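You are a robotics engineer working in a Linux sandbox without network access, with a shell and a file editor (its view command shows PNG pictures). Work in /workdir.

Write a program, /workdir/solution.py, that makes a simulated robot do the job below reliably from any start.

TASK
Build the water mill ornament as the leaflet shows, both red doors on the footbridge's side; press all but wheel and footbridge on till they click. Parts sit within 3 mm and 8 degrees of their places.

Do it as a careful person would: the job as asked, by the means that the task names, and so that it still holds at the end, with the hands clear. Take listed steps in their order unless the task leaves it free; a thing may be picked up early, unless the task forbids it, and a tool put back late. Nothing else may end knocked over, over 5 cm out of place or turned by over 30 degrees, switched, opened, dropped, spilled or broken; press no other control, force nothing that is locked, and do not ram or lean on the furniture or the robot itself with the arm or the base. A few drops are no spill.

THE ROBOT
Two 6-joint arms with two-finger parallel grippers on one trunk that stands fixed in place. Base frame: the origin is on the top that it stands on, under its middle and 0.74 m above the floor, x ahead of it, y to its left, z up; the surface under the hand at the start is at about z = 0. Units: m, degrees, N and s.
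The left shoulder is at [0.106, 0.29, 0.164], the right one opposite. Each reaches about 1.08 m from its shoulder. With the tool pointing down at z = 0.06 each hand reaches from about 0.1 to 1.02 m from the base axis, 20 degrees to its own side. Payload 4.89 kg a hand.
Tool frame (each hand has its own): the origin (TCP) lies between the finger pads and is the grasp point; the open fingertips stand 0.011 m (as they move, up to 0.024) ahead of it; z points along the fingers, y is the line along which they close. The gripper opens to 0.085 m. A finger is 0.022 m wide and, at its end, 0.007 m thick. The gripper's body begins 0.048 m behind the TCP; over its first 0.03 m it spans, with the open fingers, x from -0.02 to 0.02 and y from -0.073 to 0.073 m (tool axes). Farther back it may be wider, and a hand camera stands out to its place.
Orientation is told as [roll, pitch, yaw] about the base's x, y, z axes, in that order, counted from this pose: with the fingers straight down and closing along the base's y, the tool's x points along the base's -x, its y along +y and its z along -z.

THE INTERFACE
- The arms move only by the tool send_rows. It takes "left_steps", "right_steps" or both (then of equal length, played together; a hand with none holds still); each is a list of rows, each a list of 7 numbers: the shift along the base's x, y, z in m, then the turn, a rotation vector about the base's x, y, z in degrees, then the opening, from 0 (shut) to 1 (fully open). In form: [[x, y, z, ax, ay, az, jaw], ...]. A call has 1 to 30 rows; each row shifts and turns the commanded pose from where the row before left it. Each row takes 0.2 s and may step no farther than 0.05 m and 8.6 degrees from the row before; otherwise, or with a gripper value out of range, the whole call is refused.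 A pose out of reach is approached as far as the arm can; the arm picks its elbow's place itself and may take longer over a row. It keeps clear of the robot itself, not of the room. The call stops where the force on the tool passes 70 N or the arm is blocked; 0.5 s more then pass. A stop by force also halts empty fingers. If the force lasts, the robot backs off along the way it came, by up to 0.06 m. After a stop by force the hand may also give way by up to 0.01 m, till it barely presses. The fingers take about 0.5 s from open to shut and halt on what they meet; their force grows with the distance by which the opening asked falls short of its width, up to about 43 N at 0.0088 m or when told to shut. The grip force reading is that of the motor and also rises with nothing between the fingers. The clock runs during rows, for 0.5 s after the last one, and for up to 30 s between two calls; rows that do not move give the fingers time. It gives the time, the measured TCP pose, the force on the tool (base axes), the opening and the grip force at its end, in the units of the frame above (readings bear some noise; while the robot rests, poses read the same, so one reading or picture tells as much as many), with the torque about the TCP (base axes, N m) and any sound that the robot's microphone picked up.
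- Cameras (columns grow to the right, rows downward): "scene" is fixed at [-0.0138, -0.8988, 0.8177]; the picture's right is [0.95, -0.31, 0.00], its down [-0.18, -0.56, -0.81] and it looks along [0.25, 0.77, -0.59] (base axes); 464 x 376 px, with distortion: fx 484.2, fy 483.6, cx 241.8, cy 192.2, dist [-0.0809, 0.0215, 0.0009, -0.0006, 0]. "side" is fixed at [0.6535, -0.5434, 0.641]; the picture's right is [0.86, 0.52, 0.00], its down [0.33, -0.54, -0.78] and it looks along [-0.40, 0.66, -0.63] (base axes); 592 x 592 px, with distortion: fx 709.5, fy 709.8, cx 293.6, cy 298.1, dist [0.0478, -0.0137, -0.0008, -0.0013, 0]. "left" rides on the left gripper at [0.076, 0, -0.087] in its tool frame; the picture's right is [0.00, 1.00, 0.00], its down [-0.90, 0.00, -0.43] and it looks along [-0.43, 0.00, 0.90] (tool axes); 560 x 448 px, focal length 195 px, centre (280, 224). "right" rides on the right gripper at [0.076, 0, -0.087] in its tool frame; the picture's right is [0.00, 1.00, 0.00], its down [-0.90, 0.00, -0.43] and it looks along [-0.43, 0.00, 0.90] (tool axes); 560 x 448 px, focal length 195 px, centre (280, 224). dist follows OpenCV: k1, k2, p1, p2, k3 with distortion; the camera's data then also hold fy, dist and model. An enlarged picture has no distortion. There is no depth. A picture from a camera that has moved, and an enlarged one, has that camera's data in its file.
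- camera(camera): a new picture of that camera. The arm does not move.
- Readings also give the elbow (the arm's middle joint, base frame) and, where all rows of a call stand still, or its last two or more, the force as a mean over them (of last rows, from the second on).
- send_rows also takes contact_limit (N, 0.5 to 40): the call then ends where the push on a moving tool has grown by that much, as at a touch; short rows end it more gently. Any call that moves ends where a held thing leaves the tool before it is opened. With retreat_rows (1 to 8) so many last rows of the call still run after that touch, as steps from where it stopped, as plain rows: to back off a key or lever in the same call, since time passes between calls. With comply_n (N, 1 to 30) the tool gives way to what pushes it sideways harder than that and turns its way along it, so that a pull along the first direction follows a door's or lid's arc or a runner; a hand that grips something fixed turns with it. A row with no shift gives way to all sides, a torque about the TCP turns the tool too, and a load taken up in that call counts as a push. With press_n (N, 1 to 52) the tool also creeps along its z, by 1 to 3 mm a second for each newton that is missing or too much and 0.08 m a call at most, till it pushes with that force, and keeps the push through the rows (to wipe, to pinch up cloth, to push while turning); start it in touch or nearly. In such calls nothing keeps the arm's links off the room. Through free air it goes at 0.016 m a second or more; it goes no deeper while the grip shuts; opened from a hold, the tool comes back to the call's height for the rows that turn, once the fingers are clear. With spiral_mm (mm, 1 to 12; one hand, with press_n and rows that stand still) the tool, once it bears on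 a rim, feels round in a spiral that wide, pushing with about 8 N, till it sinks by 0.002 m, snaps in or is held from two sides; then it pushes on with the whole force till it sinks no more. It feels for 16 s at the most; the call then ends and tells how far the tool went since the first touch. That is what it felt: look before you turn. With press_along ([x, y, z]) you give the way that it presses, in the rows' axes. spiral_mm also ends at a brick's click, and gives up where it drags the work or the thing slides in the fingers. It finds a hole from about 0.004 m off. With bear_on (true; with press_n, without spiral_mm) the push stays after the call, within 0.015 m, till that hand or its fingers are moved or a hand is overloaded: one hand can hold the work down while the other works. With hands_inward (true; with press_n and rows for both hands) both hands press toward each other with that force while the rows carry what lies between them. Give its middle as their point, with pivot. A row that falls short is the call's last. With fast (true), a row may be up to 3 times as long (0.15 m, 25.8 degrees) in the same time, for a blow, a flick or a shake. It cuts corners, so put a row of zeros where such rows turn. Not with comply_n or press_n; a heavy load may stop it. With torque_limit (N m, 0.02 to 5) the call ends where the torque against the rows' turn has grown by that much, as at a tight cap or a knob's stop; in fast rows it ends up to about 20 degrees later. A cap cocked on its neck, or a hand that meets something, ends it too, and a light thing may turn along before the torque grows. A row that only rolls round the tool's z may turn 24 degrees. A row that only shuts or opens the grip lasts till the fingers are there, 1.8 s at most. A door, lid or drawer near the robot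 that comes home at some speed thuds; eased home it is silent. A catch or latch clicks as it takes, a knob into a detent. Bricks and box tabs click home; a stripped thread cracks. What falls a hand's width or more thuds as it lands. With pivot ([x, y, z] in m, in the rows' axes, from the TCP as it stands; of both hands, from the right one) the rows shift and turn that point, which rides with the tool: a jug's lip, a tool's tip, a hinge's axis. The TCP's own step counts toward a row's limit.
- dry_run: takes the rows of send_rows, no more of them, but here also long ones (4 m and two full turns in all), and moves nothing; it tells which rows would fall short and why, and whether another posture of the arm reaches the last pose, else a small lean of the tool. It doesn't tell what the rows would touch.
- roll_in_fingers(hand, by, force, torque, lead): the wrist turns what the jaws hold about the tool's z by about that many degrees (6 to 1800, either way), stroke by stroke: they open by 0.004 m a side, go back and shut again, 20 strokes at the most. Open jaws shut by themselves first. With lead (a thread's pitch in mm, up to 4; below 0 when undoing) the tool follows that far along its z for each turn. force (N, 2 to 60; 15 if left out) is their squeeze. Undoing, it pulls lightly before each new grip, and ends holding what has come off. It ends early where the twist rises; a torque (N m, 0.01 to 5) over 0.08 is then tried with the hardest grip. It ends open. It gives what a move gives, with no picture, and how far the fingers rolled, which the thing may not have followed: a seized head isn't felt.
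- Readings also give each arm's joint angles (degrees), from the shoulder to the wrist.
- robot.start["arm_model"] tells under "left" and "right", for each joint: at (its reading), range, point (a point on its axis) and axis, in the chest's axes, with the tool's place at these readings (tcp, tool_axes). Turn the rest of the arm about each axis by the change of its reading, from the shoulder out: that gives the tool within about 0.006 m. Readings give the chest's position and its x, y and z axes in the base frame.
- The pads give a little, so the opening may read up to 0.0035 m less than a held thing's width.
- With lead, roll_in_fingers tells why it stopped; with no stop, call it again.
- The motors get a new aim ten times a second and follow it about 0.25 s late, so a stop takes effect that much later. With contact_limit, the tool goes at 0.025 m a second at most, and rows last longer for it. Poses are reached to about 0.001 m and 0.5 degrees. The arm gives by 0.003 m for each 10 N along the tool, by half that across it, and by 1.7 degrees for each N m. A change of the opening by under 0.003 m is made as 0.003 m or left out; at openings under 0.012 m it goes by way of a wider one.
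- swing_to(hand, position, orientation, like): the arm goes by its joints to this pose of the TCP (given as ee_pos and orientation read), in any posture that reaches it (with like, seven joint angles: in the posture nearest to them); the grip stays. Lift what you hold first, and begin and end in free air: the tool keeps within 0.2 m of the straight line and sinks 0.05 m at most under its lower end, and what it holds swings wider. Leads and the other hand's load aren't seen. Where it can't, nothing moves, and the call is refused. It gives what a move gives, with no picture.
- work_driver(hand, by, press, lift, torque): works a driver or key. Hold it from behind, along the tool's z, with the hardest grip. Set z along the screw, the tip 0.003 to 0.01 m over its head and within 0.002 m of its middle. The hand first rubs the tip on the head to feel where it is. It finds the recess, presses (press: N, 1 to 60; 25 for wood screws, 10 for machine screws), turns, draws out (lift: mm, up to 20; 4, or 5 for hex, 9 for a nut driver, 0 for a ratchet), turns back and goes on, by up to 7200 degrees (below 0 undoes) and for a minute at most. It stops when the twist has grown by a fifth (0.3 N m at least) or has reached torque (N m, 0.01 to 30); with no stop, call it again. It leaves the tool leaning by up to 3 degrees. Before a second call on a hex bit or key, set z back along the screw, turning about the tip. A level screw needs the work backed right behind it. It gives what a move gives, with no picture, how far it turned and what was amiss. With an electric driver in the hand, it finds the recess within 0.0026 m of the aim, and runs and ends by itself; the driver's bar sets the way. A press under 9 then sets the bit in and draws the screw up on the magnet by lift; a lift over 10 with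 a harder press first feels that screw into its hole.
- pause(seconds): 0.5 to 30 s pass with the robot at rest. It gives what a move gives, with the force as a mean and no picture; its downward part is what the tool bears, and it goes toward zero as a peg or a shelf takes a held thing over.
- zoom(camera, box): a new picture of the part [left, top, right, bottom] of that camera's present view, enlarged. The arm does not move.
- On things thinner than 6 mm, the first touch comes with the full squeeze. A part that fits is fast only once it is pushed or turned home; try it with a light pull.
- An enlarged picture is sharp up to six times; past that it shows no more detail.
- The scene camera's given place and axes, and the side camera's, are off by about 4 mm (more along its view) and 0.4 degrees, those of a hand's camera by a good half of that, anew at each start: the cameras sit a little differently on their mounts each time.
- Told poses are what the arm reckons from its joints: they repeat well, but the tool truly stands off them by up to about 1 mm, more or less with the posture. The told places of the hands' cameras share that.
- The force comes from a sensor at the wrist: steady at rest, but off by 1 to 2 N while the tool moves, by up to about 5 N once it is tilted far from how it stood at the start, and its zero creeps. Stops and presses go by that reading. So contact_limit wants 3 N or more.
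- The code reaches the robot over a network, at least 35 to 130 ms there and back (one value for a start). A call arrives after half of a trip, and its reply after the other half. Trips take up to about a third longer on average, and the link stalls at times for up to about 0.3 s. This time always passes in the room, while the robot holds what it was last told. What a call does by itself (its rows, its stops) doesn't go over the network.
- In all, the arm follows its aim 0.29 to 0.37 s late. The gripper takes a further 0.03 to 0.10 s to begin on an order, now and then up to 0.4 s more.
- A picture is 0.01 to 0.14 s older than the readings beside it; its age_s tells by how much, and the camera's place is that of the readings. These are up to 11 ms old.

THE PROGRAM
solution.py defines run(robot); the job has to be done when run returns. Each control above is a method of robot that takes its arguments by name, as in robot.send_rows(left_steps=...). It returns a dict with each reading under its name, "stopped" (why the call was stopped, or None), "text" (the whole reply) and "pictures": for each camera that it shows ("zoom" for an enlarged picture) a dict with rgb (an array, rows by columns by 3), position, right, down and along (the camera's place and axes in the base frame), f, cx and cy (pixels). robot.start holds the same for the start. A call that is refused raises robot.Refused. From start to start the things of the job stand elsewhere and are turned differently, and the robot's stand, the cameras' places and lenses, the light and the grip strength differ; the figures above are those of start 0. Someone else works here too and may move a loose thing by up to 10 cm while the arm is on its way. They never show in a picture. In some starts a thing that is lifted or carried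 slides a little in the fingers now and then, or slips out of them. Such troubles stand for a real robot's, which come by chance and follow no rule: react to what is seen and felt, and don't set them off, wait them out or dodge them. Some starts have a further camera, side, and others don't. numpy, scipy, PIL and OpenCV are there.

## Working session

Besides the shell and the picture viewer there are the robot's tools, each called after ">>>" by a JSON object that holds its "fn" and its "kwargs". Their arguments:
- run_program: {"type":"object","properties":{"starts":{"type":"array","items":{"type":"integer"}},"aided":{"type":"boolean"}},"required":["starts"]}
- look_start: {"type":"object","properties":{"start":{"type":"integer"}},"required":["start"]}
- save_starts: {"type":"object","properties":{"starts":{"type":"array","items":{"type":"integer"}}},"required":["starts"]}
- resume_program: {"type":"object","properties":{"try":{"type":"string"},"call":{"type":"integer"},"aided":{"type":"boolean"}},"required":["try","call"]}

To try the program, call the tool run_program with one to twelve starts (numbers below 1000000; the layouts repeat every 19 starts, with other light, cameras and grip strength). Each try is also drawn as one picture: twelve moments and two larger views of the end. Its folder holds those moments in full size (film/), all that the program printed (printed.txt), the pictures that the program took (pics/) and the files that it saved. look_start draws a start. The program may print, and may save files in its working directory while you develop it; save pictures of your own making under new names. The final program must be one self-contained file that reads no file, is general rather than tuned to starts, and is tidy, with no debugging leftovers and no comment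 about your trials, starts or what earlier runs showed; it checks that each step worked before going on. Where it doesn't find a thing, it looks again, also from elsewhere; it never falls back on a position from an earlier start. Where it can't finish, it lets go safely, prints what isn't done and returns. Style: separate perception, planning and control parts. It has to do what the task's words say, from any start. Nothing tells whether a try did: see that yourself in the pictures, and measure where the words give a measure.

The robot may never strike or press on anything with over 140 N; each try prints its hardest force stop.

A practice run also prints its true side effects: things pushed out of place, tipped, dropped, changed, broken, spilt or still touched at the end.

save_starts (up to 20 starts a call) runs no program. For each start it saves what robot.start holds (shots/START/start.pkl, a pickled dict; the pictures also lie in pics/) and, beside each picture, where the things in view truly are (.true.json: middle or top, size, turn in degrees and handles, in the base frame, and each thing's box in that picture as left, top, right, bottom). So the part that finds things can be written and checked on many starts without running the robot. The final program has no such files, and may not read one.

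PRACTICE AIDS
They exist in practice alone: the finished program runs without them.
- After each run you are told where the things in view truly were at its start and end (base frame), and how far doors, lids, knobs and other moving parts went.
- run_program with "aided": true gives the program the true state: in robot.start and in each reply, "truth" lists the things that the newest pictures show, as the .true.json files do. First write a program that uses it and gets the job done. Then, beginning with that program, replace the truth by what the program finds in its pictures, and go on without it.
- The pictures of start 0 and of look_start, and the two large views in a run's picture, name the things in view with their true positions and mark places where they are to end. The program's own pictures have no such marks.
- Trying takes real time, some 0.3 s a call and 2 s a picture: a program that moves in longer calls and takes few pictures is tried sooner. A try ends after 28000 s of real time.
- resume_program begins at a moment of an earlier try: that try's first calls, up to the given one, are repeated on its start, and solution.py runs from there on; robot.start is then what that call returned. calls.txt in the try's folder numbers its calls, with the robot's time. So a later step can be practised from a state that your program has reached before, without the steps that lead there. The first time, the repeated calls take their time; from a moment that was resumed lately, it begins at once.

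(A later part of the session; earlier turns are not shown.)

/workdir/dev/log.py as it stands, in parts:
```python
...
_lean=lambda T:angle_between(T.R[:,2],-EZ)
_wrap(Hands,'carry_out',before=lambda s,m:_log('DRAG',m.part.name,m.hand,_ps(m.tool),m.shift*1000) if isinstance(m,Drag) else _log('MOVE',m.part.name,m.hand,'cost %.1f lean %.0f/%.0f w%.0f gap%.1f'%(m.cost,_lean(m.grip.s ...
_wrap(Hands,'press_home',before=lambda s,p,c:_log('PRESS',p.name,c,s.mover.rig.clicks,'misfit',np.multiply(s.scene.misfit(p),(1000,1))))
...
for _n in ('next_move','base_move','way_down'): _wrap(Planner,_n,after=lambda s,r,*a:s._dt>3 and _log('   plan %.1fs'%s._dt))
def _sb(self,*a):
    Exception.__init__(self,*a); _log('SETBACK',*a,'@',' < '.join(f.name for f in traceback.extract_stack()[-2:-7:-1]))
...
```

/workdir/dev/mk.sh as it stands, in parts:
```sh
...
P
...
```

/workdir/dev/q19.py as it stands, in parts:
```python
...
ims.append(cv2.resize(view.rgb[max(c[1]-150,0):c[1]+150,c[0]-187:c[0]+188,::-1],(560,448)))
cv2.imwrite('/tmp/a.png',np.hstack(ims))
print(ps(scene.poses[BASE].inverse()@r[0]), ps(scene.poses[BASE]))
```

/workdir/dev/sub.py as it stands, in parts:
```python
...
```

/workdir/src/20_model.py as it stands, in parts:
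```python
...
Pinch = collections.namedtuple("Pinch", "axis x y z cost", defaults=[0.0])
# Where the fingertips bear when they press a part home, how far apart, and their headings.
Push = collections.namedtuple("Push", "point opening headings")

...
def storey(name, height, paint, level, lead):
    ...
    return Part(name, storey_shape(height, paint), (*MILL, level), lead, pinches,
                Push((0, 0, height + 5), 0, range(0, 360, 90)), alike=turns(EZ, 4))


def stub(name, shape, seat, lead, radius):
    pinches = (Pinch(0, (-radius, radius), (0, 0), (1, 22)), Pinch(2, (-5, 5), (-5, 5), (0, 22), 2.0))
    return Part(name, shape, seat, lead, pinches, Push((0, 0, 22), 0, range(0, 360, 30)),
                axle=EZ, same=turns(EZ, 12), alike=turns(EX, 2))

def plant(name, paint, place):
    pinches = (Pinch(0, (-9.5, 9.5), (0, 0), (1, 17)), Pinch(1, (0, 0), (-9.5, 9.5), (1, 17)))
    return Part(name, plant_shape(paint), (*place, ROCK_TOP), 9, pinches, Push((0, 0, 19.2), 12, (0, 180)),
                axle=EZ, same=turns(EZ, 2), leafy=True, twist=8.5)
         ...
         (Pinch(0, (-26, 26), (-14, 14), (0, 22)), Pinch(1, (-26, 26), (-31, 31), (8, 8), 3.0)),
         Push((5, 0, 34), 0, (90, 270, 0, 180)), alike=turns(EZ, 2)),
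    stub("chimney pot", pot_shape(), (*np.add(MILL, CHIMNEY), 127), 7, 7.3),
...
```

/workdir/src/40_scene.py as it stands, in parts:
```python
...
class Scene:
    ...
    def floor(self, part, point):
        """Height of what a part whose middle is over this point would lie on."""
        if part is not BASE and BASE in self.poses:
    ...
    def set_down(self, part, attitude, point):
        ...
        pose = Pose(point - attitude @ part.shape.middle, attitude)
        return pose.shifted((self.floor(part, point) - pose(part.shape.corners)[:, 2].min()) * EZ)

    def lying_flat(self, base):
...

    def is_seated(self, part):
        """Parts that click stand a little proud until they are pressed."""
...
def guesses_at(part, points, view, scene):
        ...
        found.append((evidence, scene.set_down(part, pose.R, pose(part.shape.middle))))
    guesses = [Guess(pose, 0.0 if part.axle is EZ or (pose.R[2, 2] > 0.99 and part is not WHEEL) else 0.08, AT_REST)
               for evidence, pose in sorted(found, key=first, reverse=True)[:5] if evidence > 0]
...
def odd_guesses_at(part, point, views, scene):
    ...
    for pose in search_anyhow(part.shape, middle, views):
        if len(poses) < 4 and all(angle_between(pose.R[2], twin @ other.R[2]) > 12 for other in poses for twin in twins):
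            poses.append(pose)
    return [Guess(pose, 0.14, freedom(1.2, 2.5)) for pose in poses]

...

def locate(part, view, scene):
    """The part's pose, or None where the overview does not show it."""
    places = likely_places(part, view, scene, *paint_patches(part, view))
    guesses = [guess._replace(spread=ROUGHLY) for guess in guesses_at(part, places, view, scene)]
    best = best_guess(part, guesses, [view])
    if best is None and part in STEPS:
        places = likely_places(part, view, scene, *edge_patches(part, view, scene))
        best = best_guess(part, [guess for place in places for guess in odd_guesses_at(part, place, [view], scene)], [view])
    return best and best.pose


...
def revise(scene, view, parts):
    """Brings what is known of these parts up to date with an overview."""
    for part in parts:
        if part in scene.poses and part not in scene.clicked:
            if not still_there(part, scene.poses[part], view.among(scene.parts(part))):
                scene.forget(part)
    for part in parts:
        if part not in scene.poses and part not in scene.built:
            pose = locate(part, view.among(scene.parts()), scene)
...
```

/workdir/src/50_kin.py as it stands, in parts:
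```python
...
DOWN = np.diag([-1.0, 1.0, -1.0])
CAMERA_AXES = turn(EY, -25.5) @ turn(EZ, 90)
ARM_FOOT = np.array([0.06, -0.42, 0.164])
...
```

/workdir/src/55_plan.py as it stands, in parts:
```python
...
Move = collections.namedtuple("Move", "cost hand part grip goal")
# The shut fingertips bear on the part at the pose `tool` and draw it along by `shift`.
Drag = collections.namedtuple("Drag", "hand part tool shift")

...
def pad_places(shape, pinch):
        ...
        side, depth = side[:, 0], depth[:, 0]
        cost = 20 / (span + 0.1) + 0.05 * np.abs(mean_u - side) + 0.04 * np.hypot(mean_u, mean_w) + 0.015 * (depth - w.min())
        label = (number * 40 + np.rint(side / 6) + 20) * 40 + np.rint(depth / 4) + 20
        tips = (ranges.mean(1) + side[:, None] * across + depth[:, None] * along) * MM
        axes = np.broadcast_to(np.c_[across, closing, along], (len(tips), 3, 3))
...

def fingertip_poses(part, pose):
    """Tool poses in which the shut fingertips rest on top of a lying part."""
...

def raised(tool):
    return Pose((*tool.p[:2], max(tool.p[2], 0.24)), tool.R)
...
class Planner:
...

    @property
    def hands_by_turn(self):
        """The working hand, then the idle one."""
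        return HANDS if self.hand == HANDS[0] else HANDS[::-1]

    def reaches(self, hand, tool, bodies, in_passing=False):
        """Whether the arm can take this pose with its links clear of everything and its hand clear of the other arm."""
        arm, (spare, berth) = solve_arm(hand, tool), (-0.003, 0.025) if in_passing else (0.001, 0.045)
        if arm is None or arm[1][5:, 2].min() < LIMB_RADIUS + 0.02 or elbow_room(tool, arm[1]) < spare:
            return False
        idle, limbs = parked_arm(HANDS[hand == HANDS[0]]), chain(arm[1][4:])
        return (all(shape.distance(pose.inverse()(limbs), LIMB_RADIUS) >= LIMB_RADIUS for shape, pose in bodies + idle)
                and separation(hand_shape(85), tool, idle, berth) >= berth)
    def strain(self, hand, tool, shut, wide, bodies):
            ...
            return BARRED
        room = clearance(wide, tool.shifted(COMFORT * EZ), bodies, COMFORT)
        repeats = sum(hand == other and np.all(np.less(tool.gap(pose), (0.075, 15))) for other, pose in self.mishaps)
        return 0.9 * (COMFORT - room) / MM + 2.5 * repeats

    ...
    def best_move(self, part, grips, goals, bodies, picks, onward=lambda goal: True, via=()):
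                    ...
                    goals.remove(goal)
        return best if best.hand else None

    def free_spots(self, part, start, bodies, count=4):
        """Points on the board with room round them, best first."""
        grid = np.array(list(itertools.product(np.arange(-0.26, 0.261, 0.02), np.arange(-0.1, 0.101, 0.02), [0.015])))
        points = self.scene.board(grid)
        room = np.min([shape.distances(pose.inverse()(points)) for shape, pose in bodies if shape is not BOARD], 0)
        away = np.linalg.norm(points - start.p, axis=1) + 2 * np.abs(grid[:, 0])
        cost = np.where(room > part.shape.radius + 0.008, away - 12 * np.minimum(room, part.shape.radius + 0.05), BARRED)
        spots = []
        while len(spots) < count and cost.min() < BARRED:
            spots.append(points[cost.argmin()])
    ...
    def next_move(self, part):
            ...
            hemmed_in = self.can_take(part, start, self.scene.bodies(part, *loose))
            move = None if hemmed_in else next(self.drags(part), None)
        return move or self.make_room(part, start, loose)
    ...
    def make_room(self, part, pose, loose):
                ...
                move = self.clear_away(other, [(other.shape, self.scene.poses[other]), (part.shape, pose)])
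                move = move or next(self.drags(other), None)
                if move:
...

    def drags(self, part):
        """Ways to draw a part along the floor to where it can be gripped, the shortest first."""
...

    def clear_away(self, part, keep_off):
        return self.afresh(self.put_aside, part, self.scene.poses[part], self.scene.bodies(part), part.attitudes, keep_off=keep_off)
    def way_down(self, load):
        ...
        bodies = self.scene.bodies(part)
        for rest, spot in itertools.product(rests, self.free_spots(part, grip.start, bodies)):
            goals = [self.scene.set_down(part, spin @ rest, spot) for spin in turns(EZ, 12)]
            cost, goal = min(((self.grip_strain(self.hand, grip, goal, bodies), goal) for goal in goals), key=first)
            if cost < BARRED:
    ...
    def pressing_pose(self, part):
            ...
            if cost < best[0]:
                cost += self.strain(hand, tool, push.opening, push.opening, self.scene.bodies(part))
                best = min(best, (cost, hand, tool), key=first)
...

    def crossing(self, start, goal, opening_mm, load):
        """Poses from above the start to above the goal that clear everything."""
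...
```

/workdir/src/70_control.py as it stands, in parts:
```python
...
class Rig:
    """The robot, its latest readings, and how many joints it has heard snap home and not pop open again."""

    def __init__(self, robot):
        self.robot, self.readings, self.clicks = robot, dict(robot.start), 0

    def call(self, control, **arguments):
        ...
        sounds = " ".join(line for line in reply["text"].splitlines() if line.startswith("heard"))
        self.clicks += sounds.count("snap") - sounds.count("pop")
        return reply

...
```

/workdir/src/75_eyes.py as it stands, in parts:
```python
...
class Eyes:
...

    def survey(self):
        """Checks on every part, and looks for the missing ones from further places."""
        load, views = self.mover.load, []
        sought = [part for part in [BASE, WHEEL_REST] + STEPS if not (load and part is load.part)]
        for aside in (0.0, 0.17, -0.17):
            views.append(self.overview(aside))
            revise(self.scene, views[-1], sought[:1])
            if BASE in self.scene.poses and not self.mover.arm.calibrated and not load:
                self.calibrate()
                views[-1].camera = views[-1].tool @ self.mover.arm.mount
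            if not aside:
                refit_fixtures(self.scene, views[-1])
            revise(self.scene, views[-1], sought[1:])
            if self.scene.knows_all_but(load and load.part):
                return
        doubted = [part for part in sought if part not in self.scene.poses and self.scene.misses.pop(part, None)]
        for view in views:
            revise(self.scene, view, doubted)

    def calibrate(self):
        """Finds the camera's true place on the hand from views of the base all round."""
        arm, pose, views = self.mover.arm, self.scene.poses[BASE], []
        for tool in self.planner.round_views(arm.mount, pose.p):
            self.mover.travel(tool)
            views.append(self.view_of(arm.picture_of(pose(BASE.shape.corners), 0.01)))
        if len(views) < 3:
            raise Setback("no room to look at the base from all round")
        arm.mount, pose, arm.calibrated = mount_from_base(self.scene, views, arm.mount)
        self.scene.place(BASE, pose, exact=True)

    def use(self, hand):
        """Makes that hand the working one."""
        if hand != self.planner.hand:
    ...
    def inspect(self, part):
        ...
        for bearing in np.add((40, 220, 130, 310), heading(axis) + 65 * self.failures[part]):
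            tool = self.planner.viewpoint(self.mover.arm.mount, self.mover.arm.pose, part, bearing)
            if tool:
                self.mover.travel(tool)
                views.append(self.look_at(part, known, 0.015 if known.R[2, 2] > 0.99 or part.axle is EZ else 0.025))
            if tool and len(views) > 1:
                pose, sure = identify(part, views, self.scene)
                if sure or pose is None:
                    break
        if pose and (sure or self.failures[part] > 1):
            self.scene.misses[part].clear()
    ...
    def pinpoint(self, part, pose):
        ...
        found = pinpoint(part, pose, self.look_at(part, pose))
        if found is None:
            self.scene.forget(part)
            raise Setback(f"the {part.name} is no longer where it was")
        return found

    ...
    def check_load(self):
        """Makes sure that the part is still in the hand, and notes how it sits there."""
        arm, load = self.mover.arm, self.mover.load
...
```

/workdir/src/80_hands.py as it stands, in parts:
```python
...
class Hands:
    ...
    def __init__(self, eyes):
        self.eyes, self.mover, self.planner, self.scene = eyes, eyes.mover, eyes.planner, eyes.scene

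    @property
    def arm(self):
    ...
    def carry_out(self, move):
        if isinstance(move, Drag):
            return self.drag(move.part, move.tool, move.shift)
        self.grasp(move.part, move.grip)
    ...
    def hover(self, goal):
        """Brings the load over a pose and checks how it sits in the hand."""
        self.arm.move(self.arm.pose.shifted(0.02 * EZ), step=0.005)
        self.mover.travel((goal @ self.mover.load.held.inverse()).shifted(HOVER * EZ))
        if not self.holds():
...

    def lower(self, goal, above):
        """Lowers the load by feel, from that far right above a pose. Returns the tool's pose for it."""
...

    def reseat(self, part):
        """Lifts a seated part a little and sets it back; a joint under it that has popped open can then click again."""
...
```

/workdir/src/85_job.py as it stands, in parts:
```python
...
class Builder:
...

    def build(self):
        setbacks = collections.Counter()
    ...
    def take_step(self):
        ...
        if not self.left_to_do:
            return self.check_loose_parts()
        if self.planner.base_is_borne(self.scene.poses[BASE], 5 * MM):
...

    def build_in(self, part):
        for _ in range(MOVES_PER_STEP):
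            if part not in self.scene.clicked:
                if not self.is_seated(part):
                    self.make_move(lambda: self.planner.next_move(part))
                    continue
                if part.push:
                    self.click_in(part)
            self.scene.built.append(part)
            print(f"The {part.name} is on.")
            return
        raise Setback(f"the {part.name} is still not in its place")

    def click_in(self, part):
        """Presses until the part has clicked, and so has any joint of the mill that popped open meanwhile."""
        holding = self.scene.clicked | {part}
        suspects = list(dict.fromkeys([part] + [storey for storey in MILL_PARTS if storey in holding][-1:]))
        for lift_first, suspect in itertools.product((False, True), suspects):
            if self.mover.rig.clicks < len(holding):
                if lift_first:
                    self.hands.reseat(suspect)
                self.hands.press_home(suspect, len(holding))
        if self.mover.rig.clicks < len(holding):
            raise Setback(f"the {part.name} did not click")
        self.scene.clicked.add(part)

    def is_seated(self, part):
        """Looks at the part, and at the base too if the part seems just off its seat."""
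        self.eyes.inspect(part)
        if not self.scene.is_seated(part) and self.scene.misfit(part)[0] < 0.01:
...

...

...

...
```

```bash
cd /workdir/dev; cat > e41.py <<'E'
from sub import *
# model
sub('20','''# Where the fingertips bear when they press a part home, how far apart, and their headings.
Push = collections.namedtuple("Push", "point opening headings")''','''# Where the fingertips bear when they press a part home, their headings, the most force (N) that it stands,
# and how far apart they are as they press and as they leave.
Push = collections.namedtuple("Push", "point headings force opening release", defaults=[52, 0, 0])''')
sub('20','Push((0, 0, height + 5), 0, range(0, 360, 90))','Push((0, 0, height + 5), range(0, 360, 90))')
sub('20','Push((0, 0, 22), 0, range(0, 360, 30)),','Push((0, 0, 22), range(0, 360, 30), 35),')
sub('20','Push((0, 0, 19.2), 12, (0, 180)),','Push((0, 0, 20), (0, 180), 52, 9, 26),')
sub('20','Push((5, 0, 34), 0, (90, 270, 0, 180))','Push((5, 0, 34), (90, 270, 0, 180))')
sub('20','''    @property
    def spins(self):''','''    @property
    def slim(self):
        """Too small and plain for a picture to tell how it sits between the fingers."""
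        return self.axle is EZ

    @property
    def heart(self):
        """About where its weight lies."""
        return 9 * MM * EZ if self.leafy else self.shape.middle

    @property
    def spins(self):''')
# perception
sub('40','''        return pose.shifted((self.floor(part, point) - pose(part.shape.corners)[:, 2].min()) * EZ)
''','''        return pose.shifted((self.floor(part, pose(part.heart)) - pose(part.shape.corners)[:, 2].min()) * EZ)

    def has_room_for(self, part, pose):
        """Whether the part could be at about that pose without being sunk into something."""
        points = pose(part.shape.swatches.points[::6]) + 6 * MM * EZ
        room = np.min([points[:, 2]] + [shape.distances(at.inverse()(points)) for shape, at in self.bodies(part)], 0)
        return (room < 0).mean() < 0.12
''')
sub('40','''"""Height of what a part whose middle is over this point would lie on."""''','''"""Height of what a part whose weight is over this point would lie on."""''')
sub('40','''        if len(poses) < 4 and all(angle_between(pose.R[2], twin @ other.R[2]) > 12 for other in poses for twin in twins):
            poses.append(pose)
''','''        if len(poses) < 4 and all(angle_between(pose.R[2], twin @ other.R[2]) > 12 for other in poses for twin in twins):
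            poses += [pose] * int(scene.has_room_for(part, pose))
''')
sub('40','''    best = best_guess(part, guesses, [view])
    if best is None and part in STEPS:
''','''    best = best_guess(part, guesses, [view])
    if best is None and part.leafy:  # its foot may be hidden
        best = next((guess for guess in guesses if shows_leaves(part, guess.pose, view, scene)), None)
    if best is None and part in STEPS:
''')
sub('40','''def locate(part, view, scene):''','''def shows_leaves(part, pose, view, scene):
    evidence, area = np.sum(paint_tally(part.shape, pose, [view]), 1)
    return evidence > max(0.3 * area, 150 * MM ** 2) and scene.has_room_for(part, pose)


def locate(part, view, scene):''')
sub('40',"0.0 if part.axle is EZ or (pose.R","0.0 if part.slim or (pose.R")
sub('75',"or part.axle is EZ else","or part.slim else")
# planning
sub('50','''CAMERA_AXES = turn''','''CAMERA_PLACE = np.array([0.076, 0.0, -0.087])
CAMERA_AXES = turn''')
sub('55','''# The shut fingertips bear on the part at the pose `tool` and draw it along by `shift`.
Drag = collections.namedtuple("Drag", "hand part tool shift")''','''# The shut fingertips start behind the part, at the pose `tool`, and push it along by `shift`.
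Shove = collections.namedtuple("Shove", "hand part tool shift")''')
sub('55','''        cost = 20 / (span + 0.1) + 0.05 * np.abs(mean_u - side) + 0.04 * np.hypot(mean_u, mean_w) + 0.015 * (depth - w.min())
''','''        cost = 20 / (span + 0.1) + 0.05 * np.abs(mean_u - side) + 0.04 * np.hypot(mean_u, mean_w)
        cost += 0.015 * (depth - w.min()) + 0.08 * np.maximum(6 - (depth - w.min()), 0) ** 2
''')
between('55','def fingertip_poses(part, pose):','def raised(tool):','''def shoving_poses(part, pose, shift):
    """Tool poses with the shut fingertips just behind a lying part, the most upright first."""
    floor, heart = pose(part.shape.corners)[:, 2].min(), pose(part.heart)
    for pitch, rise, yaw in itertools.product((0, 15, -15, 30, -30, 42, -42), (3, 11), range(0, 360, 30)):
        tips = (*heart[:2], floor + (rise + 11 * abs(np.sin(np.radians(pitch)))) * MM)
        tool = Pose(tips, tool_turn(heading(shift) + yaw, pitch)).backed(fingertip(0.0)).shifted(-0.012 * unit(shift))
        while separation(hand_shape(0), tool, [(part.shape, pose)], 2 * MM) < 2 * MM:
            tool = tool.shifted(-2 * MM * unit(shift))
        if np.linalg.norm((tool.backed(-fingertip(0.0)).p - heart)[:2]) < part.shape.radius + 0.015:
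            yield tool


''')
sub('55','''        room = clearance(wide, tool.shifted(COMFORT * EZ), bodies, COMFORT)
''','''        room = clearance(wide, tool.shifted(COMFORT * EZ), bodies, COMFORT)
        hidden = 1 - in_sight(tool.p + 8 * MM * np.array([EX, -EX, EY, -EY]), tool.backed(STANDOFF)(CAMERA_PLACE), bodies).mean()
''')
sub('55',"return 0.9 * (COMFORT - room) / MM + 2.5 * repeats","return 0.9 * (COMFORT - room) / MM + 3 * hidden + 2.5 * repeats")
sub('55',"move = None if hemmed_in else next(self.drags(part), None)","move = None if hemmed_in else next(self.shoves(part), None)")
sub('55',"move = move or next(self.drags(other), None)","move = move or next(self.shoves(other), None)")
between('55','    def drags(self, part):','    def clear_away(self','''    def shoves(self, part):
        """Ways to push a part along the floor to where it can be gripped, the shortest first."""
        pose, bodies = self.scene.poses[part], self.scene.bodies(part)
        around = [body for body in bodies if body[0] is not BOARD]
        room = lambda shift: separation(part.shape, pose.shifted(shift + 0.01 * EZ), around, 0.01)
        for length, spin in itertools.product((0.02, 0.04, 0.07, 0.12), turns(EZ, 16)):
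            shift = length * spin @ self.scene.poses[BASE].R[:, 0]
            way = np.linspace(0, 1, 2 + round(length / 0.008))[:, None] * shift
            if min(map(room, way)) > min(room(way[0]), 0) - MM:
                free = (Shove(hand, part, tool, shift) for tool in shoving_poses(part, pose, shift) for hand in self.hands_by_turn
                        if self.strain(hand, tool, 0, 0, bodies + [(part.shape, pose)]) < 4.5
                        and all(self.strain(hand, tool.shifted(step), 0, 0, bodies) < BARRED for step in way[1:]))
                shove = next(free, None)
                if shove and self.can_take(part, pose.shifted(shift), bodies):
                    yield shove

''')
between('55','''        for rest, spot in itertools.product(rests, self.free_spots(part, grip.start, bodies)):''','''            cost, goal = min''','''        for rise, rest, spot in itertools.product((0, 0.004, 0.01), rests, self.free_spots(part, grip.start, bodies)):
            goals = [self.scene.set_down(part, spin @ rest, spot).shifted(rise * EZ) for spin in turns(EZ, 12)]
''')
sub('55',"self.strain(hand, tool, push.opening, push.opening, self.scene.bodies(part))","self.strain(hand, tool, push.opening, push.release, self.scene.bodies(part))")
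sub('55','''    def crossing(self, start''','''    def lift_off(self, tool, load):
        """A pose just above a grasp from which hand and load can go straight up, past any eaves."""
        bodies, riders = self.scene.bodies(load.part), ((hand_shape(round(load.grip.width)), Pose()), (load.part.shape, load.held))
        room = lambda pose: min(separation(shape, pose.shifted(rise * EZ) @ at, bodies, 2 * MM)
                                for shape, at in riders for rise in np.arange(0, 0.12, 0.015))
        poses = [tool.shifted(0.02 * EZ)]
        if room(poses[0]) < 2 * MM:
            poses += [poses[0].shifted(length * spin @ EX) for length in (0.006, 0.012, 0.02) for spin in turns(EZ, 8)]
        return max(poses, key=room)

    def crossing(self, start''')
# control
sub('75','''        if found is None:
            self.scene.forget(part)
''','''        if found is None:
            self.mover.note_mishap(self.mover.arm.pose)
            self.scene.forget(part)
''')
between('75','''        """Makes sure that the part is still in the hand, and notes how it sits there."""''',None,'''        """Notes how the part sits in the hand, where a picture can tell."""
        arm, load = self.mover.arm, self.mover.load
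        if not load.part.slim:
            view = self.look_at(load.part, arm.pose @ load.held)
            view.screens = view.screens[:1]
            self.mover.load = load._replace(held=place_in_hand(*load, view))
''')
sub('80','''eyes.planner, eyes.scene
''','''eyes.planner, eyes.scene
        self.misfits = collections.Counter()
''')
sub('80','''        if isinstance(move, Drag):
            return self.drag(move.part, move.tool, move.shift)''','''        if isinstance(move, Shove):
            return self.shove(move.part, move.tool, move.shift)''')
sub('80','''        self.arm.move(self.arm.pose.shifted(0.02 * EZ), step=0.005)
''','''        self.arm.move(self.arm.pose.shifted(0.02 * EZ), self.planner.lift_off(self.arm.pose, self.mover.load), step=0.005)
''')
between('80','''    def lower(self, goal, above):''','''    def reseat(self''','''    def lower(self, tool, above):
        """Lowers the load by feel, from that far right above a pose of the tool."""
        self.arm.move(tool.shifted(HOVER * EZ))
        if not self.arm.feel_to(tool.shifted(above * EZ)):
            self.arm.trim(tool.shifted(above * EZ))
            self.arm.feel_to(tool.shifted(-3 * MM * EZ), step=0.001, limit=3.5)

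    def set_down(self, goal):
        self.hover(goal)
        part, grip, held = self.mover.load
        self.lower(goal @ held.inverse(), 4 * MM)
        self.scene.place(part, goal)
        self.let_go(grip)

    def insert(self, seat):
        """Puts the load on its seat (given in the base's frame) with as little force as it takes."""
        self.hover(self.scene.poses[BASE] @ seat)
        base = self.eyes.pinpoint(BASE, self.scene.lying_flat(self.scene.poses[BASE]))
        self.scene.place(BASE, base)
        part, grip, held = self.mover.load
        tool = base @ seat @ held.inverse()
        if not (self.planner.has_room(part, grip, tool) and self.enter(part, tool)):
            self.misfits[part] += 1
            self.mover.note_mishap(tool)
            raise Setback(f"the {part.name} does not go onto its seat")
        self.scene.place(part, base @ seat)
        self.let_go(grip)

    def enter(self, part, tool):
        """Works the load onto its peg, feeling round for it if it has missed twice. Returns whether it is on."""
        clicks, level = self.mover.rig.clicks, tool.p[2] + ENTERED
        self.lower(tool, (part.lead + 2.5) * MM)
        if part.slim:  # it may have slid in the fingers unseen
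            level = max(tool.p[2] + (part.lead - 2.5) * MM, self.arm.pose.p[2] - (part.lead - 3) * MM)
        entered = lambda: self.arm.pose.p[2] < level or self.mover.rig.clicks > clicks
        if self.arm.pose.p[2] < tool.p[2] + (part.lead + 4) * MM:
            self.arm.press(PRESS_TO_ENTER, entered)
            if self.misfits[part] > 1:
                self.arm.press([8], entered, spiral_mm=2.5)
        return entered()

    def approach(self, part, tool, opening_mm):
        """Brings the fingertips just short of a pose at a part. Returns that pose, put right by a close look."""
        pose = self.scene.poses[part]
        self.arm.set_opening(opening_mm)
        self.mover.travel(tool.backed(STANDOFF))
        tool = tool.shifted(self.eyes.pinpoint(part, pose).p - pose.p)
        self.arm.move(tool.backed(STANDOFF))
        self.mover.reach(tool.backed(6 * MM))
        return tool

    def shove(self, part, tool, shift):
        self.mover.note_mishap(tool)
        tool = self.approach(part, tool, 0)
        self.scene.forget(part)
        self.arm.feel_to(tool, step=0.002)
        self.arm.feel_to(self.arm.pose.shifted(shift), step=0.003)
        self.withdraw()
        self.eyes.survey()

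    def press_home(self, part, wanted):
        """Presses a seated part with the fingertips until that many joints hold. Returns whether it has clicked itself."""
        rig, push, before = self.mover.rig, part.push, self.mover.rig.clicks
        if part not in MILL_PARTS:  # no other joint lies under it
            wanted = before + 1
        self.eyes.use(self.planner.pressing_pose(part)[0])
        tool = self.approach(part, self.planner.pressing_pose(part)[1], push.opening)
        if self.arm.feel_to(tool.shifted(-4 * MM * EZ), step=0.001):
            met = self.arm.pose.p
            slipped = lambda: met[2] - self.arm.pose.p[2] > 5 * MM or np.linalg.norm(met - self.arm.pose.p) > 8 * MM
            self.arm.press([force for force in PRESS_TO_CLICK if force <= push.force], lambda: rig.clicks >= wanted or slipped())
        if push.release:
            self.arm.set_opening(push.release)
        self.withdraw()
        if rig.clicks < wanted:
            self.mover.note_mishap(tool)
        return rig.clicks >= wanted

''')
between('85','''    def build_in(self, part):''','''    def is_seated(self''','''    def build_in(self, part):
        if self.has_open_joint:
            self.scene.clicked.discard(part)
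        for _ in range(MOVES_PER_STEP):
            if part not in self.scene.clicked:
                if not self.is_seated(part):
                    self.make_move(lambda: self.planner.next_move(part))
                    continue
                if part.push:
                    self.click_in(part)
            self.scene.built.append(part)
            print(f"The {part.name} is on.")
            return
        raise Setback(f"the {part.name} is still not in its place")

    def click_in(self, part):
        """Presses until the part has clicked, and so has any joint that popped open meanwhile."""
        holding = [other for other in STEPS if other in self.scene.clicked or other is part]
        likely = dict.fromkeys([part] + [other for other in holding if other in MILL_PARTS][-1:])
        unlikely = [other for other in holding[::-1] if other not in MILL_PARTS and other is not part]
        sound = set()
        for lift_first, suspects in ((False, likely), (True, likely), (False, unlikely)):
            for suspect in suspects:
                if self.mover.rig.clicks < len(holding) and suspect not in sound:
                    if lift_first:
                        self.hands.reseat(suspect)
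                    if self.hands.press_home(suspect, len(holding)):
                        sound.add(suspect)
        if self.mover.rig.clicks < len(holding):
            raise Setback(f"the {part.name} did not click")
        self.scene.clicked.add(part)

''')
sub('85','''    def build(self):''','''    @property
    def has_open_joint(self):
        return self.mover.rig.clicks < len(self.scene.clicked)

    def build(self):''')
sub('85','''            return self.check_loose_parts()''','''            return self.check_all()''')
between('85','''    def check_loose_parts(self):''','''    def finish(self''','''    def check_all(self):
        """The parts that do not click could have been jogged since they were put on, and a joint could have popped."""
        for part in [part for part in STEPS if not part.push]:
            self.scene.built.remove(part)
            self.build_in(part)
        if self.has_open_joint:
            self.click_in(MILL_PARTS[-1])
        return True

''')
sub('85','''        names = ", ".join(part.name for part in self.left_to_do)
''','''        names = ", ".join([part.name for part in self.left_to_do] + ["a joint that popped open"] * self.has_open_joint)
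''')
sub('/workdir/dev/log.py',"_log('DRAG',m.part.name,m.hand,_ps(m.tool),m.shift*1000) if isinstance(m,Drag)","_log('SHOVE',m.part.name,m.hand,_ps(m.tool),m.shift*1000) if isinstance(m,Shove)")
sub('/workdir/dev/log.py',"def _sb(self","_wrap(Planner,'lift_off',after=lambda s,r,t,l:np.linalg.norm((r.p-t.p)[:2])>1e-4 and _log('   sidestep',(r.p-t.p)*1000))\ndef _sb(self")
E
python3 e41.py && cd .. && bash dev/mk.sh dev/log.py; rm -f log.txt; grep -n "misfits\|axle is EZ" src/*
```

```text
src/20_model.py:140:        return self.axle is EZ
src/55_plan.py:67:    return [pose @ Pose(R=np.c_[x, np.cross(EZ, x), EZ] if part.axle is EZ else np.c_[x, EY, np.cross(x, EY)])]
src/80_hands.py:14:        self.misfits = collections.Counter()
src/80_hands.py:94:            self.misfits[part] += 1
src/80_hands.py:109:            if self.misfits[part] > 1:
```

```bash
cd /workdir; grep -h "press[0-9]\|touch\|relax" runs/03[5-9]*/printed.txt | cut -c1-120 | head -40; cd dev; cat > e42.py <<'E'
from sub import *
sub('70','''    """The robot, its latest readings, and how many joints it has heard snap home and not pop open again."""''','''    """The robot, its latest readings, and how often it has heard a joint snap home or pop open."""''')
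sub('70','''        self.robot, self.readings, self.clicks = robot, dict(robot.start), 0
''','''        self.robot, self.readings, self.snaps, self.pops = robot, dict(robot.start), 0, 0

    @property
    def clicks(self):
        """How many joints hold."""
        return self.snaps - self.pops
''')
sub('70','''        self.clicks += sounds.count("snap") - sounds.count("pop")
''','''        self.snaps, self.pops = self.snaps + sounds.count("snap"), self.pops + sounds.count("pop")
''')
between('85','''    def click_in(self, part):''','''    def is_seated(self''','''    def click_in(self, part):
        """Presses until the part has clicked, and so has any joint that popped open meanwhile."""
        rig, holding = self.mover.rig, [other for other in STEPS if other in self.scene.clicked or other is part]
        top = [other for other in holding if other in MILL_PARTS][-1:]
        likely, unlikely = dict.fromkeys([part] + top), [other for other in holding[::-1] if other not in MILL_PARTS + [part]]
        sound = set()
        for lift_first, suspects in ((False, likely), (True, likely), (False, unlikely)):
            for suspect in suspects:
                if rig.clicks < len(holding) and suspect not in sound and (suspect is part or rig.pops):
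                    if lift_first:
                        self.hands.reseat(suspect)
                    if self.hands.press_home(suspect, len(holding)):
                        sound.add(suspect)
        if rig.clicks < len(holding):
            raise Setback(f"the {part.name} did not click")
        self.scene.clicked.add(part)

''')
E
python3 e42.py; cat > q20.py <<'E'
from off import *
import time
for n in (89,106,120,132,144):
    name,(scene,view,parts),_,t=rec('040_start117',n)
    part=PARTS['green plant']; scene.forget(part); t0=time.time()
    P=locate(part,view.among(scene.parts()),scene)
    print(n,P and ps(P),'%.1f'%(time.time()-t0))
for n in (87,91,99,107,121,133,149):
    name,(part,views,scene),r,t=rec('040_start117',n); t0=time.time()
    P,s=identify(part,views,scene)
    print(n,P and ps(P),s,'%.1f'%(time.time()-t0))
name,(part,views,scene),r,t=rec('040_start117',133)
scene.place(part,r[0],True); pl=Planner(scene); pl.hand='left'; t0=time.time()
m=pl.next_move(part); print(type(m).__name__,m.hand,ps(m.tool),m.shift,'%.1f'%(time.time()-t0))
B=scene.poses[BASE].inverse(); print(ps(B@m.tool.backed(-fingertip(0))),B.R@m.shift)
E
OMP_NUM_THREADS=1 timeout 550 python3 q20.py
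```

```text
press5 [338.5 -20.9 167.2] [-0.1, -0.1, -71.8] F [0.0, 0.2, 4.9] [] [0.05, 0.087, 0.122, 0.148]
press6 [338.8 -21.2 167.2] [-0.1, -0.1, -71.8] F [-0.4, 0.5, 5.4] [] [0.05, 0.087, 0.122, 0.148]
press6 [338.5 -21.3 167.2] [0.0, -0.2, -71.8] F [0.9, 0.6, 7.5] [] [0.05, 0.087, 0.122, 0.148]
press7 [338.4 -21.3 167.1] [0.0, -0.2, -71.8] F [0.8, 0.8, 7.5] [] [0.05, 0.087, 0.122, 0.148]
press9 [338.8 -20.9 167.1] [-0.1, -0.3, -71.8] F [-0.2, -0.1, 9.4] [] [0.05, 0.087, 0.122, 0.148]
press12 [338.6 -21.2 167. ] [0.0, -0.3, -71.8] F [0.4, 0.4, 11.7] [] [0.05, 0.087, 0.122, 0.148]
press15 [338.6 -20.9 166. ] [0.1, -0.2, -71.8] F [0.6, 1.3, 14.3] ['snap'] [0.05, 0.087, 0.122, 0.147]
relax [338.4 -20.8 166.1] [-0.2, -0.4, -71.8] F [0.4, -0.1, 2.6] [] [0.05, 0.087, 0.122, 0.147]
press5 [223.8   9.5 166.5] [0.2, 0.0, 91.6] F [0.1, -0.8, 3.6] [] [0.05, 0.087, 0.122, 0.148]
press6 [223.9   9.6 166.5] [0.1, 0.0, 91.6] F [-0.3, -1.2, 5.5] [] [0.05, 0.087, 0.122, 0.148]
press6 [223.9   9.6 166.5] [0.1, 0.0, 91.6] F [-0.2, -1.0, 5.5] [] [0.05, 0.087, 0.122, 0.148]
press7 [224.1   9.3 166.4] [0.1, -0.2, 91.7] F [-0.6, 0.3, 7.9] [] [0.05, 0.087, 0.122, 0.148]
press9 [223.9   9.6 166.3] [0.1, -0.1, 91.7] F [-1.0, -2.0, 10.7] [] [0.05, 0.087, 0.122, 0.148]
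press12 [223.8   9.3 166.3] [0.0, -0.3, 91.6] F [0.6, 0.1, 12.3] [] [0.05, 0.087, 0.122, 0.148]
press15 [223.7   9.5 165.6] [0.1, -0.1, 91.6] F [-2.2, -2.8, 15.6] ['snap, pop'] [0.049, 0.087, 0.122, 0.147]
relax [223.6   9.2 165.6] [0.0, -0.1, 92.1] F [0.2, -0.5, 3.7] ['snap'] [0.05, 0.087, 0.122, 0.147]
touch [223.8   9.8 183.6] F [-0.2, -0.2, 1.3] 26.5 [] [0.148]
press8 [223.9   9.9 183.3] F [-0.6, -1.0, 7.7] 26.3 [] [0.148]
press12 [223.7   9.9 183.2] F [0.3, -1.4, 10.7] 27.1 [] [0.148]
press16 [223.6   9.7 182.4] F [0.4, -2.0, 15.1] 27.1 ['snap'] [0.147]
relax [223.7   9.5 182.6] F [0.4, 0.1, 3.0] 27.1 [] [0.147]
touch [338.6 -20.8 183.4] F [0.1, 0.0, 1.7] 40.2 [] [0.149]
press8 [339.  -21.1 183.2] F [-0.3, 0.4, 8.1] 40.3 [] [0.148]
press12 [338.7 -21.3 183.1] F [0.3, 1.3, 10.1] 40.2 [] [0.148]
press16 [338.7 -21.1 181.9] F [-0.1, 2.4, 16.4] 40.4 ['snap'] [0.147]
relax [338.4 -20.8 182.2] F [1.0, -0.2, 3.2] 40.0 [] [0.147]
press5 [325.  100.1 172.4] F [-0.7, -0.9, 5.2] 48.5 [] [0.154]
press6 [324.8 100.2 172.3] F [0.5, -1.8, 6.9] 49.0 [] [0.154]
press6 [325.  100.1 172.3] F [-0.7, -1.2, 5.0] 49.0 [] [0.154]
press7 [324.7  99.7 169.2] F [-0.1, 0.0, 0.6] 48.6 [] [0.151]
press7 [324.5 100.  166.9] F [0.5, -2.4, 7.6] 48.6 [] [0.148]
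relax [324.7  99.5 167.1] F [0.0, -0.6, 3.5] 48.8 [] [0.149]
touch [324.5  99.7 183.9] F [-0.1, -0.3, 1.6] 38.2 [] [0.149]
press8 [324.9  99.6 183.5] F [-0.3, 0.3, 9.5] 39.3 [] [0.148]
press12 [324.7  99.3 182.6] F [1.2, 0.1, 12.0] 38.7 ['snap'] [0.147]
relax [324.9  99.4 182.7] F [0.1, -1.1, 3.4] 39.1 [] [0.147]
89 [253.67 46.75 9.00] rpy 0.00 0.00 -30.00 0.7
106 [254.04 56.30 26.22] rpy 6.46 1.34 -23.36 0.6
120 [255.61 50.04 9.00] rpy 0.00 0.00 175.00 0.7
132 [250.95 50.55 27.00] rpy 0.00 0.00 -15.00 0.6
144 [256.93 51.67 8.84] rpy 0.95 1.30 177.54 0.7
87 None False 4.9
91 None False 3.8
99 None False 4.1
107 None False 4.2
121 None False 4.2
133 [196.89 40.43 38.63] rpy 97.80 3.49 102.29 True 4.9
149 None False 3.8
Shove right [181.62 46.47 62.34] rpy -180.00 -30.00 -104.20 [0.0385 0.0109 0.    ] 50.7
[-75.63 -14.89 32.23] rpy 180.00 -30.00 -30.00 [0.   0.04 0.  ]
```

```bash
cd /workdir/dev; cat > q21.py <<'E'
from off import *
ims=[]
for n in (89,132):
    name,(scene,view,parts),_,t=rec('040_start117',n)
    part=PARTS['green plant']; scene.forget(part); v=view.among(scene.parts())
    places = likely_places(part, v, scene, *paint_patches(part, v)); print(places*1000)
    for g in guesses_at(part, places, v, scene):
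        print(ps(g.pose), np.sum(paint_tally(part.shape,g.pose,[v]),1)*1e6, scene.has_room_for(part,g.pose))
    T=PP([196.89,40.43,38.63],[97.80,3.49,102.29]); print('true',np.sum(paint_tally(part.shape,T,[v]),1)*1e6,T(part.shape.middle))
    c=view.pixels(np.array([0.23,0.03,0.03])).astype(int)
    L=(v.likeness('green')*255).astype(np.uint8)[...,None].repeat(3,2)
    for im in (view.rgb[:,:,::-1].copy(),L):
        P=T(part.shape.swatches.points); 
        for u in v.pixels(P[v.shows(P)])[::5]: cv2.circle(im,tuple(u.astype(int)),0,(255,0,255))
        ims.append(cv2.resize(im[max(c[1]-75,0):c[1]+75,c[0]-75:c[0]+75],(448,448)))
cv2.imwrite('/tmp/a.png',np.hstack(ims))
print([np.round(r[2],2) for r in part.rests])
E
OMP_NUM_THREADS=1 timeout 550 python3 q21.py
```

```text
[[257.8971  51.1624  18.5408]
 [167.6572 -23.2108  36.5431]
 [164.8632  28.3202  36.5445]]
[253.67 46.75 9.00] rpy 0.00 0.00 -30.00 [238.9862 490.7146] True
[269.89 42.59 18.31] rpy 44.56 -79.37 -82.56 [ 37.0149 548.4641] False
[287.01 64.67 20.69] rpy 97.91 -7.43 -68.53 [-29.1907 771.0101] False
true [ 94.9247 641.7877] [0.2346 0.0488 0.0333]
[[254.3678  56.825   18.5408]
 [166.9596 -22.7264  36.5408]
 [165.3543  28.7739  36.5408]]
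[250.95 50.55 27.00] rpy 0.00 0.00 -15.00 [284.5209 581.2342] True
[273.40 49.40 18.31] rpy 44.56 -79.37 -62.56 [113.4845 587.5839] False
true [413.8212 656.3051] [0.2346 0.0488 0.0333]
[array([0., 0., 1.]), array([ 0.13,  0.98, -0.14]), array([0.98, 0.13, 0.13])]
```

View /tmp/a.png

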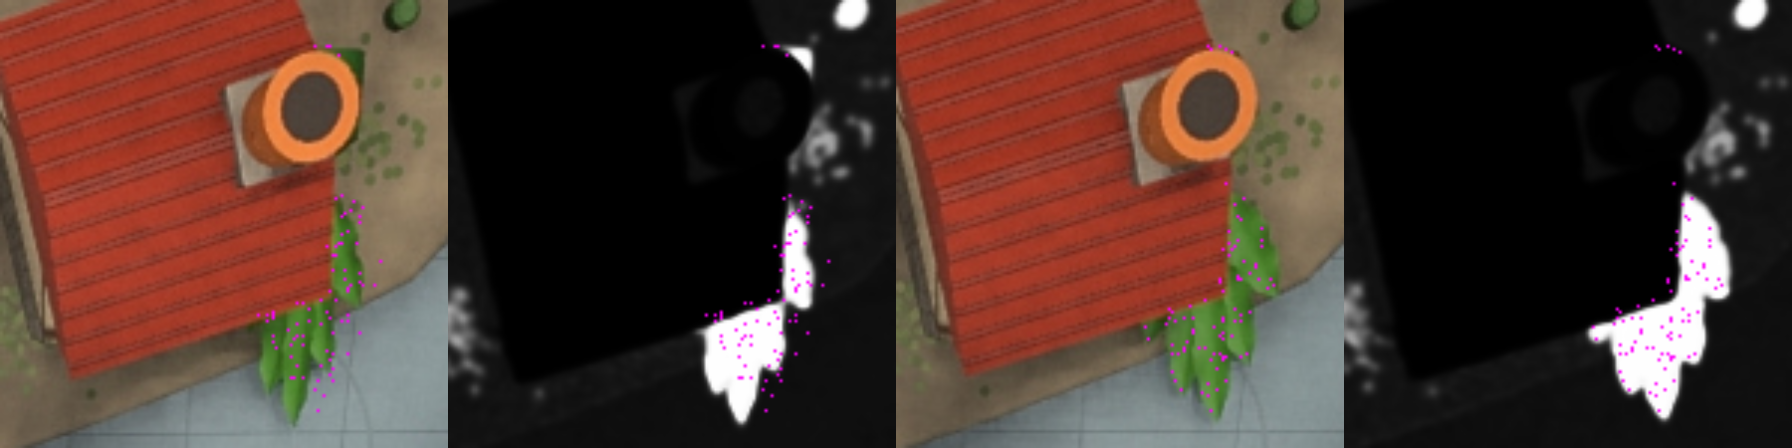

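```bash
cd /workdir/dev; cat > e43.py <<'E'
from sub import *
sub('40','''    if best is None and part.leafy:  # its foot may be hidden
        best = next((guess for guess in guesses if shows_leaves(part, guess.pose, view, scene)), None)
''','')
between('40','def shows_leaves','def locate(','')
between('75','''    def survey(self):''','''    def calibrate(self''','''    def survey(self):
        """Checks on every part, and looks for the missing ones from further places."""
        load, views = self.mover.load, []
        sought = [part for part in [BASE, WHEEL_REST] + STEPS if not (load and part is load.part)]
        missing = lambda: [part for part in sought if part not in self.scene.poses]
        for aside in (0.0, 0.17, -0.17):
            views.append(self.overview(aside))
            revise(self.scene, views[-1], sought[:1])
            if BASE in self.scene.poses and not self.mover.arm.calibrated and not load:
                self.calibrate()
                views[-1].camera = views[-1].tool @ self.mover.arm.mount
            if not aside:
                refit_fixtures(self.scene, views[-1])
            revise(self.scene, views[-1], sought[1:])
            if not missing():
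                return
        for bearing in (0, 180, 90, 270):
            if missing() and self.scene.built and self.go_to_see(BASE, bearing):  # what is built may hide them
                views.append(self.view_of(self.mover.arm.picture_of(self.scene.poses[BASE](BASE.shape.corners), 0.04)))
                revise(self.scene, views[-1], missing())
        doubted = [part for part in missing() if self.scene.misses.pop(part, None)]
        for view in views:
            revise(self.scene, view, doubted)

    def go_to_see(self, part, bearing):
        """Brings the camera to see a part from about that bearing, if there is room to."""
        tool = self.planner.viewpoint(self.mover.arm.mount, self.mover.arm.pose, part, bearing)
        if tool:
            self.mover.travel(tool)
        return tool is not None

''')
sub('75','''            tool = self.planner.viewpoint(self.mover.arm.mount, self.mover.arm.pose, part, bearing)
            if tool:
                self.mover.travel(tool)
                views.append(self.look_at(part, known, 0.015 if known.R[2, 2] > 0.99 or part.slim else 0.025))
            if tool and len(views) > 1:
                pose, sure = identify(part, views, self.scene)
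                if sure or pose is None:
                    break
''','''            if self.go_to_see(part, bearing):
                views.append(self.look_at(part, known, 0.015 if known.R[2, 2] > 0.99 or part.slim else 0.025))
                if len(views) > 1:
                    pose, sure = identify(part, views, self.scene)
                    if sure or pose is None:
                        break
''')
E
python3 e43.py; cat > q20.py <<'E'
from off import *
import time
for n in (89,106,111,120,132,144):
    name,(scene,view,parts),_,t=rec('040_start117',n)
    part=PARTS['green plant']; scene.forget(part); t0=time.time()
    P=locate(part,view.among(scene.parts()),scene)
    print(n,P and ps(P),'%.1f'%(time.time()-t0))
E
OMP_NUM_THREADS=1 timeout 550 python3 q20.py
```

```text
89 None 9.6
106 [254.04 56.30 26.22] rpy 6.46 1.34 -23.36 0.9
111 [197.17 41.46 38.74] rpy 97.48 -8.79 98.71 0.9
120 [255.54 61.77 4.06] rpy -11.01 9.74 -132.84 9.9
132 [256.09 58.02 5.30] rpy -0.91 -18.28 69.52 9.2
144 [256.93 51.67 8.84] rpy 0.95 1.30 177.54 0.6
```

```bash
cd /workdir/dev; cat > e44.py <<'E'
from sub import *
sub('40','''    """The part's pose, or None where the overview does not show it."""''','''    """The verdict on the part's pose, or None where the overview does not show it."""''')
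sub('40','''    return best and best.pose
''','''    return best


def seek(scene, views, parts):
    """Places those of the parts that are missing where one of the overviews shows them best."""
    for part in parts:
        if part not in scene.poses and part not in scene.built:
            verdicts = [locate(part, view.among(scene.parts()), scene) for view in views]
            if any(verdicts):
                scene.place(part, max(filter(None, verdicts), key=first).pose)
''')
sub('40','''    for part in parts:
        if part not in scene.poses and part not in scene.built:
            pose = locate(part, view.among(scene.parts()), scene)
            if pose:
                scene.place(part, pose)
''','''    seek(scene, [view], parts)
''')
sub('75','''        doubted = [part for part in missing() if self.scene.misses.pop(part, None)]
        for view in views:
            revise(self.scene, view, doubted)
''','''        seek(self.scene, views, [part for part in missing() if self.scene.misses.pop(part, None)])
''')
E
python3 e44.py; cat > q22.py <<'E'
# Monte Carlo: parts lying on the base: grippable / shovable / stuck
from off import *
import time
name,(part,views,scene),r,t=rec('040_start117',133)
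part=PARTS[sys.argv[1]]; rng=np.random.default_rng(int(sys.argv[2]))
k=STEPS.index(part)
scene.built=STEPS[:k]; 
for p in STEPS[k:]: scene.poses.pop(p,None)
scene.place(BASE,scene.set_down(BASE,turn(EZ,rng.uniform(-120,-60)+180*int(sys.argv[2])),np.array([0.27,-0.03,0])),True)
pl=Planner(scene); B=scene.poses[BASE]; T0=time.time(); res=[]
while time.time()-T0<float(sys.argv[3]):
    rest=part.rests[rng.integers(len(part.rests))] if part.axle is None else part.rests[1]
    xy=np.array([rng.uniform(-110,110),rng.uniform(-55,55),0])*MM
    P=scene.set_down(part,turn(EZ,rng.uniform(0,360))@rest,B(xy))
    if P(part.shape.corners)[:,2].min()<0.02 or separation(part.shape,P.shifted(0.001*EZ),scene.bodies(part),0.003)<0.0005: continue
    scene.place(part,P,True); t0=time.time(); bodies=scene.bodies(part)
    if pl.can_take(part,P,bodies): s='grip'
    else:
        m=next(pl.shoves(part),None); s='STUCK' if m is None else 'shove %s'%np.round(B.R.T@m.shift*1000)
    res.append(s.split()[0])
    if s!='grip': print(ps(B.inverse()@P),s,'%.0fs'%(time.time()-t0),flush=True)
print(collections.Counter(res))
E
(OMP_NUM_THREADS=1 timeout 560 python3 q22.py "green plant" 0 400 > /tmp/m1.txt 2>&1 &  OMP_NUM_THREADS=1 timeout 560 python3 q22.py "footbridge" 1 400 > /tmp/m2.txt 2>&1; wait); cat /tmp/m1.txt /tmp/m2.txt
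```

```text
[-78.08 33.17 29.69] rpy 97.91 -7.43 -0.07 shove [ 0. 20.  0.] 9s
[-28.82 -35.71 29.69] rpy 97.91 -7.43 -77.83 shove [-18.   8.   0.] 64s
[-75.07 3.34 29.69] rpy 97.91 -7.43 32.98 shove [ -0. -70.   0.] 92s
[82.69 -12.35 29.69] rpy 97.91 -7.43 9.43 shove [20. -0.  0.] 9s
[-52.46 60.20 29.69] rpy 97.91 -7.43 -81.04 shove [14. 14.  0.] 32s
[-9.11 -12.68 29.69] rpy 97.91 -7.43 -25.43 STUCK 67s
[-62.22 61.78 29.69] rpy 97.91 -7.43 -58.48 shove [18.  8.  0.] 20s
[-9.17 -18.01 29.69] rpy 97.91 -7.43 -18.77 STUCK 59s
[-30.17 -50.64 29.69] rpy 97.91 -7.43 -104.60 shove [20. -0.  0.] 10s
[-69.91 55.34 29.69] rpy 97.91 -7.43 -16.76 shove [ 8. 18.  0.] 8s
[-87.81 10.69 29.69] rpy 97.91 -7.43 3.54 shove [ 0. 20.  0.] 41s
Counter({'grip': 12, 'shove': 9, 'STUCK': 2})
[32.55 -22.14 30.90] rpy 90.00 -0.00 -54.54 shove [-14. -14.   0.] 41s
<sys>:0: UserWarning: Gimbal lock detected. Setting third angle to zero since it is not possible to uniquely determine all angles.
[-77.96 15.10 49.90] rpy -109.64 90.00 0.00 shove [ 8. 18.  0.] 17s
[-47.89 -26.95 49.90] rpy 18.87 90.00 0.00 shove [20.  0.  0.] 25s
[-74.30 34.99 49.90] rpy 89.25 90.00 0.00 shove [ 0. 20.  0.] 18s
[-36.03 -23.84 49.90] rpy 5.00 90.00 0.00 shove [20.  0.  0.] 22s
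[-101.62 5.90 30.90] rpy 90.00 0.00 174.32 shove [-8. 18.  0.] 46s
Counter({'grip': 164, 'shove': 6})
```

```bash
cd /workdir; cat > dev/harness.py <<'E'
class _Proxy:
    def __init__(s,r): s._r=r; s.start=dict(r.start); s.start['pictures']={h:r.camera(camera=h)['pictures'][h] for h in HANDS}
    def __getattr__(s,n): return getattr(s._r,n)
def run(robot):
    b=Builder(_Proxy(robot)); _K=7
    try:
        for h in HANDS:
            arm=b.mover.arms[h]; arm.jaw=min(arm.opening_mm/FULL_OPENING,1)
            if arm.pose.p[2]<0.3:
                arm.move(arm.pose.backed(0.07)); arm.move(arm.pose.shifted(0.2*EZ)); arm.move(Pose(arm.pose.p,DOWN)); arm.move(Pose((*arm.pose.p[:2],0.4),DOWN))
        b.scene.built=STEPS[:_K]; b.scene.clicked={p for p in STEPS[:_K] if p.push}; b.mover.rig.snaps=len(b.scene.clicked)
        b.build()
    finally: b.finish()
E
bash dev/mk.sh dev/harness.py dev/log.py; rm -f log.txt
```

```text
(no output)
```

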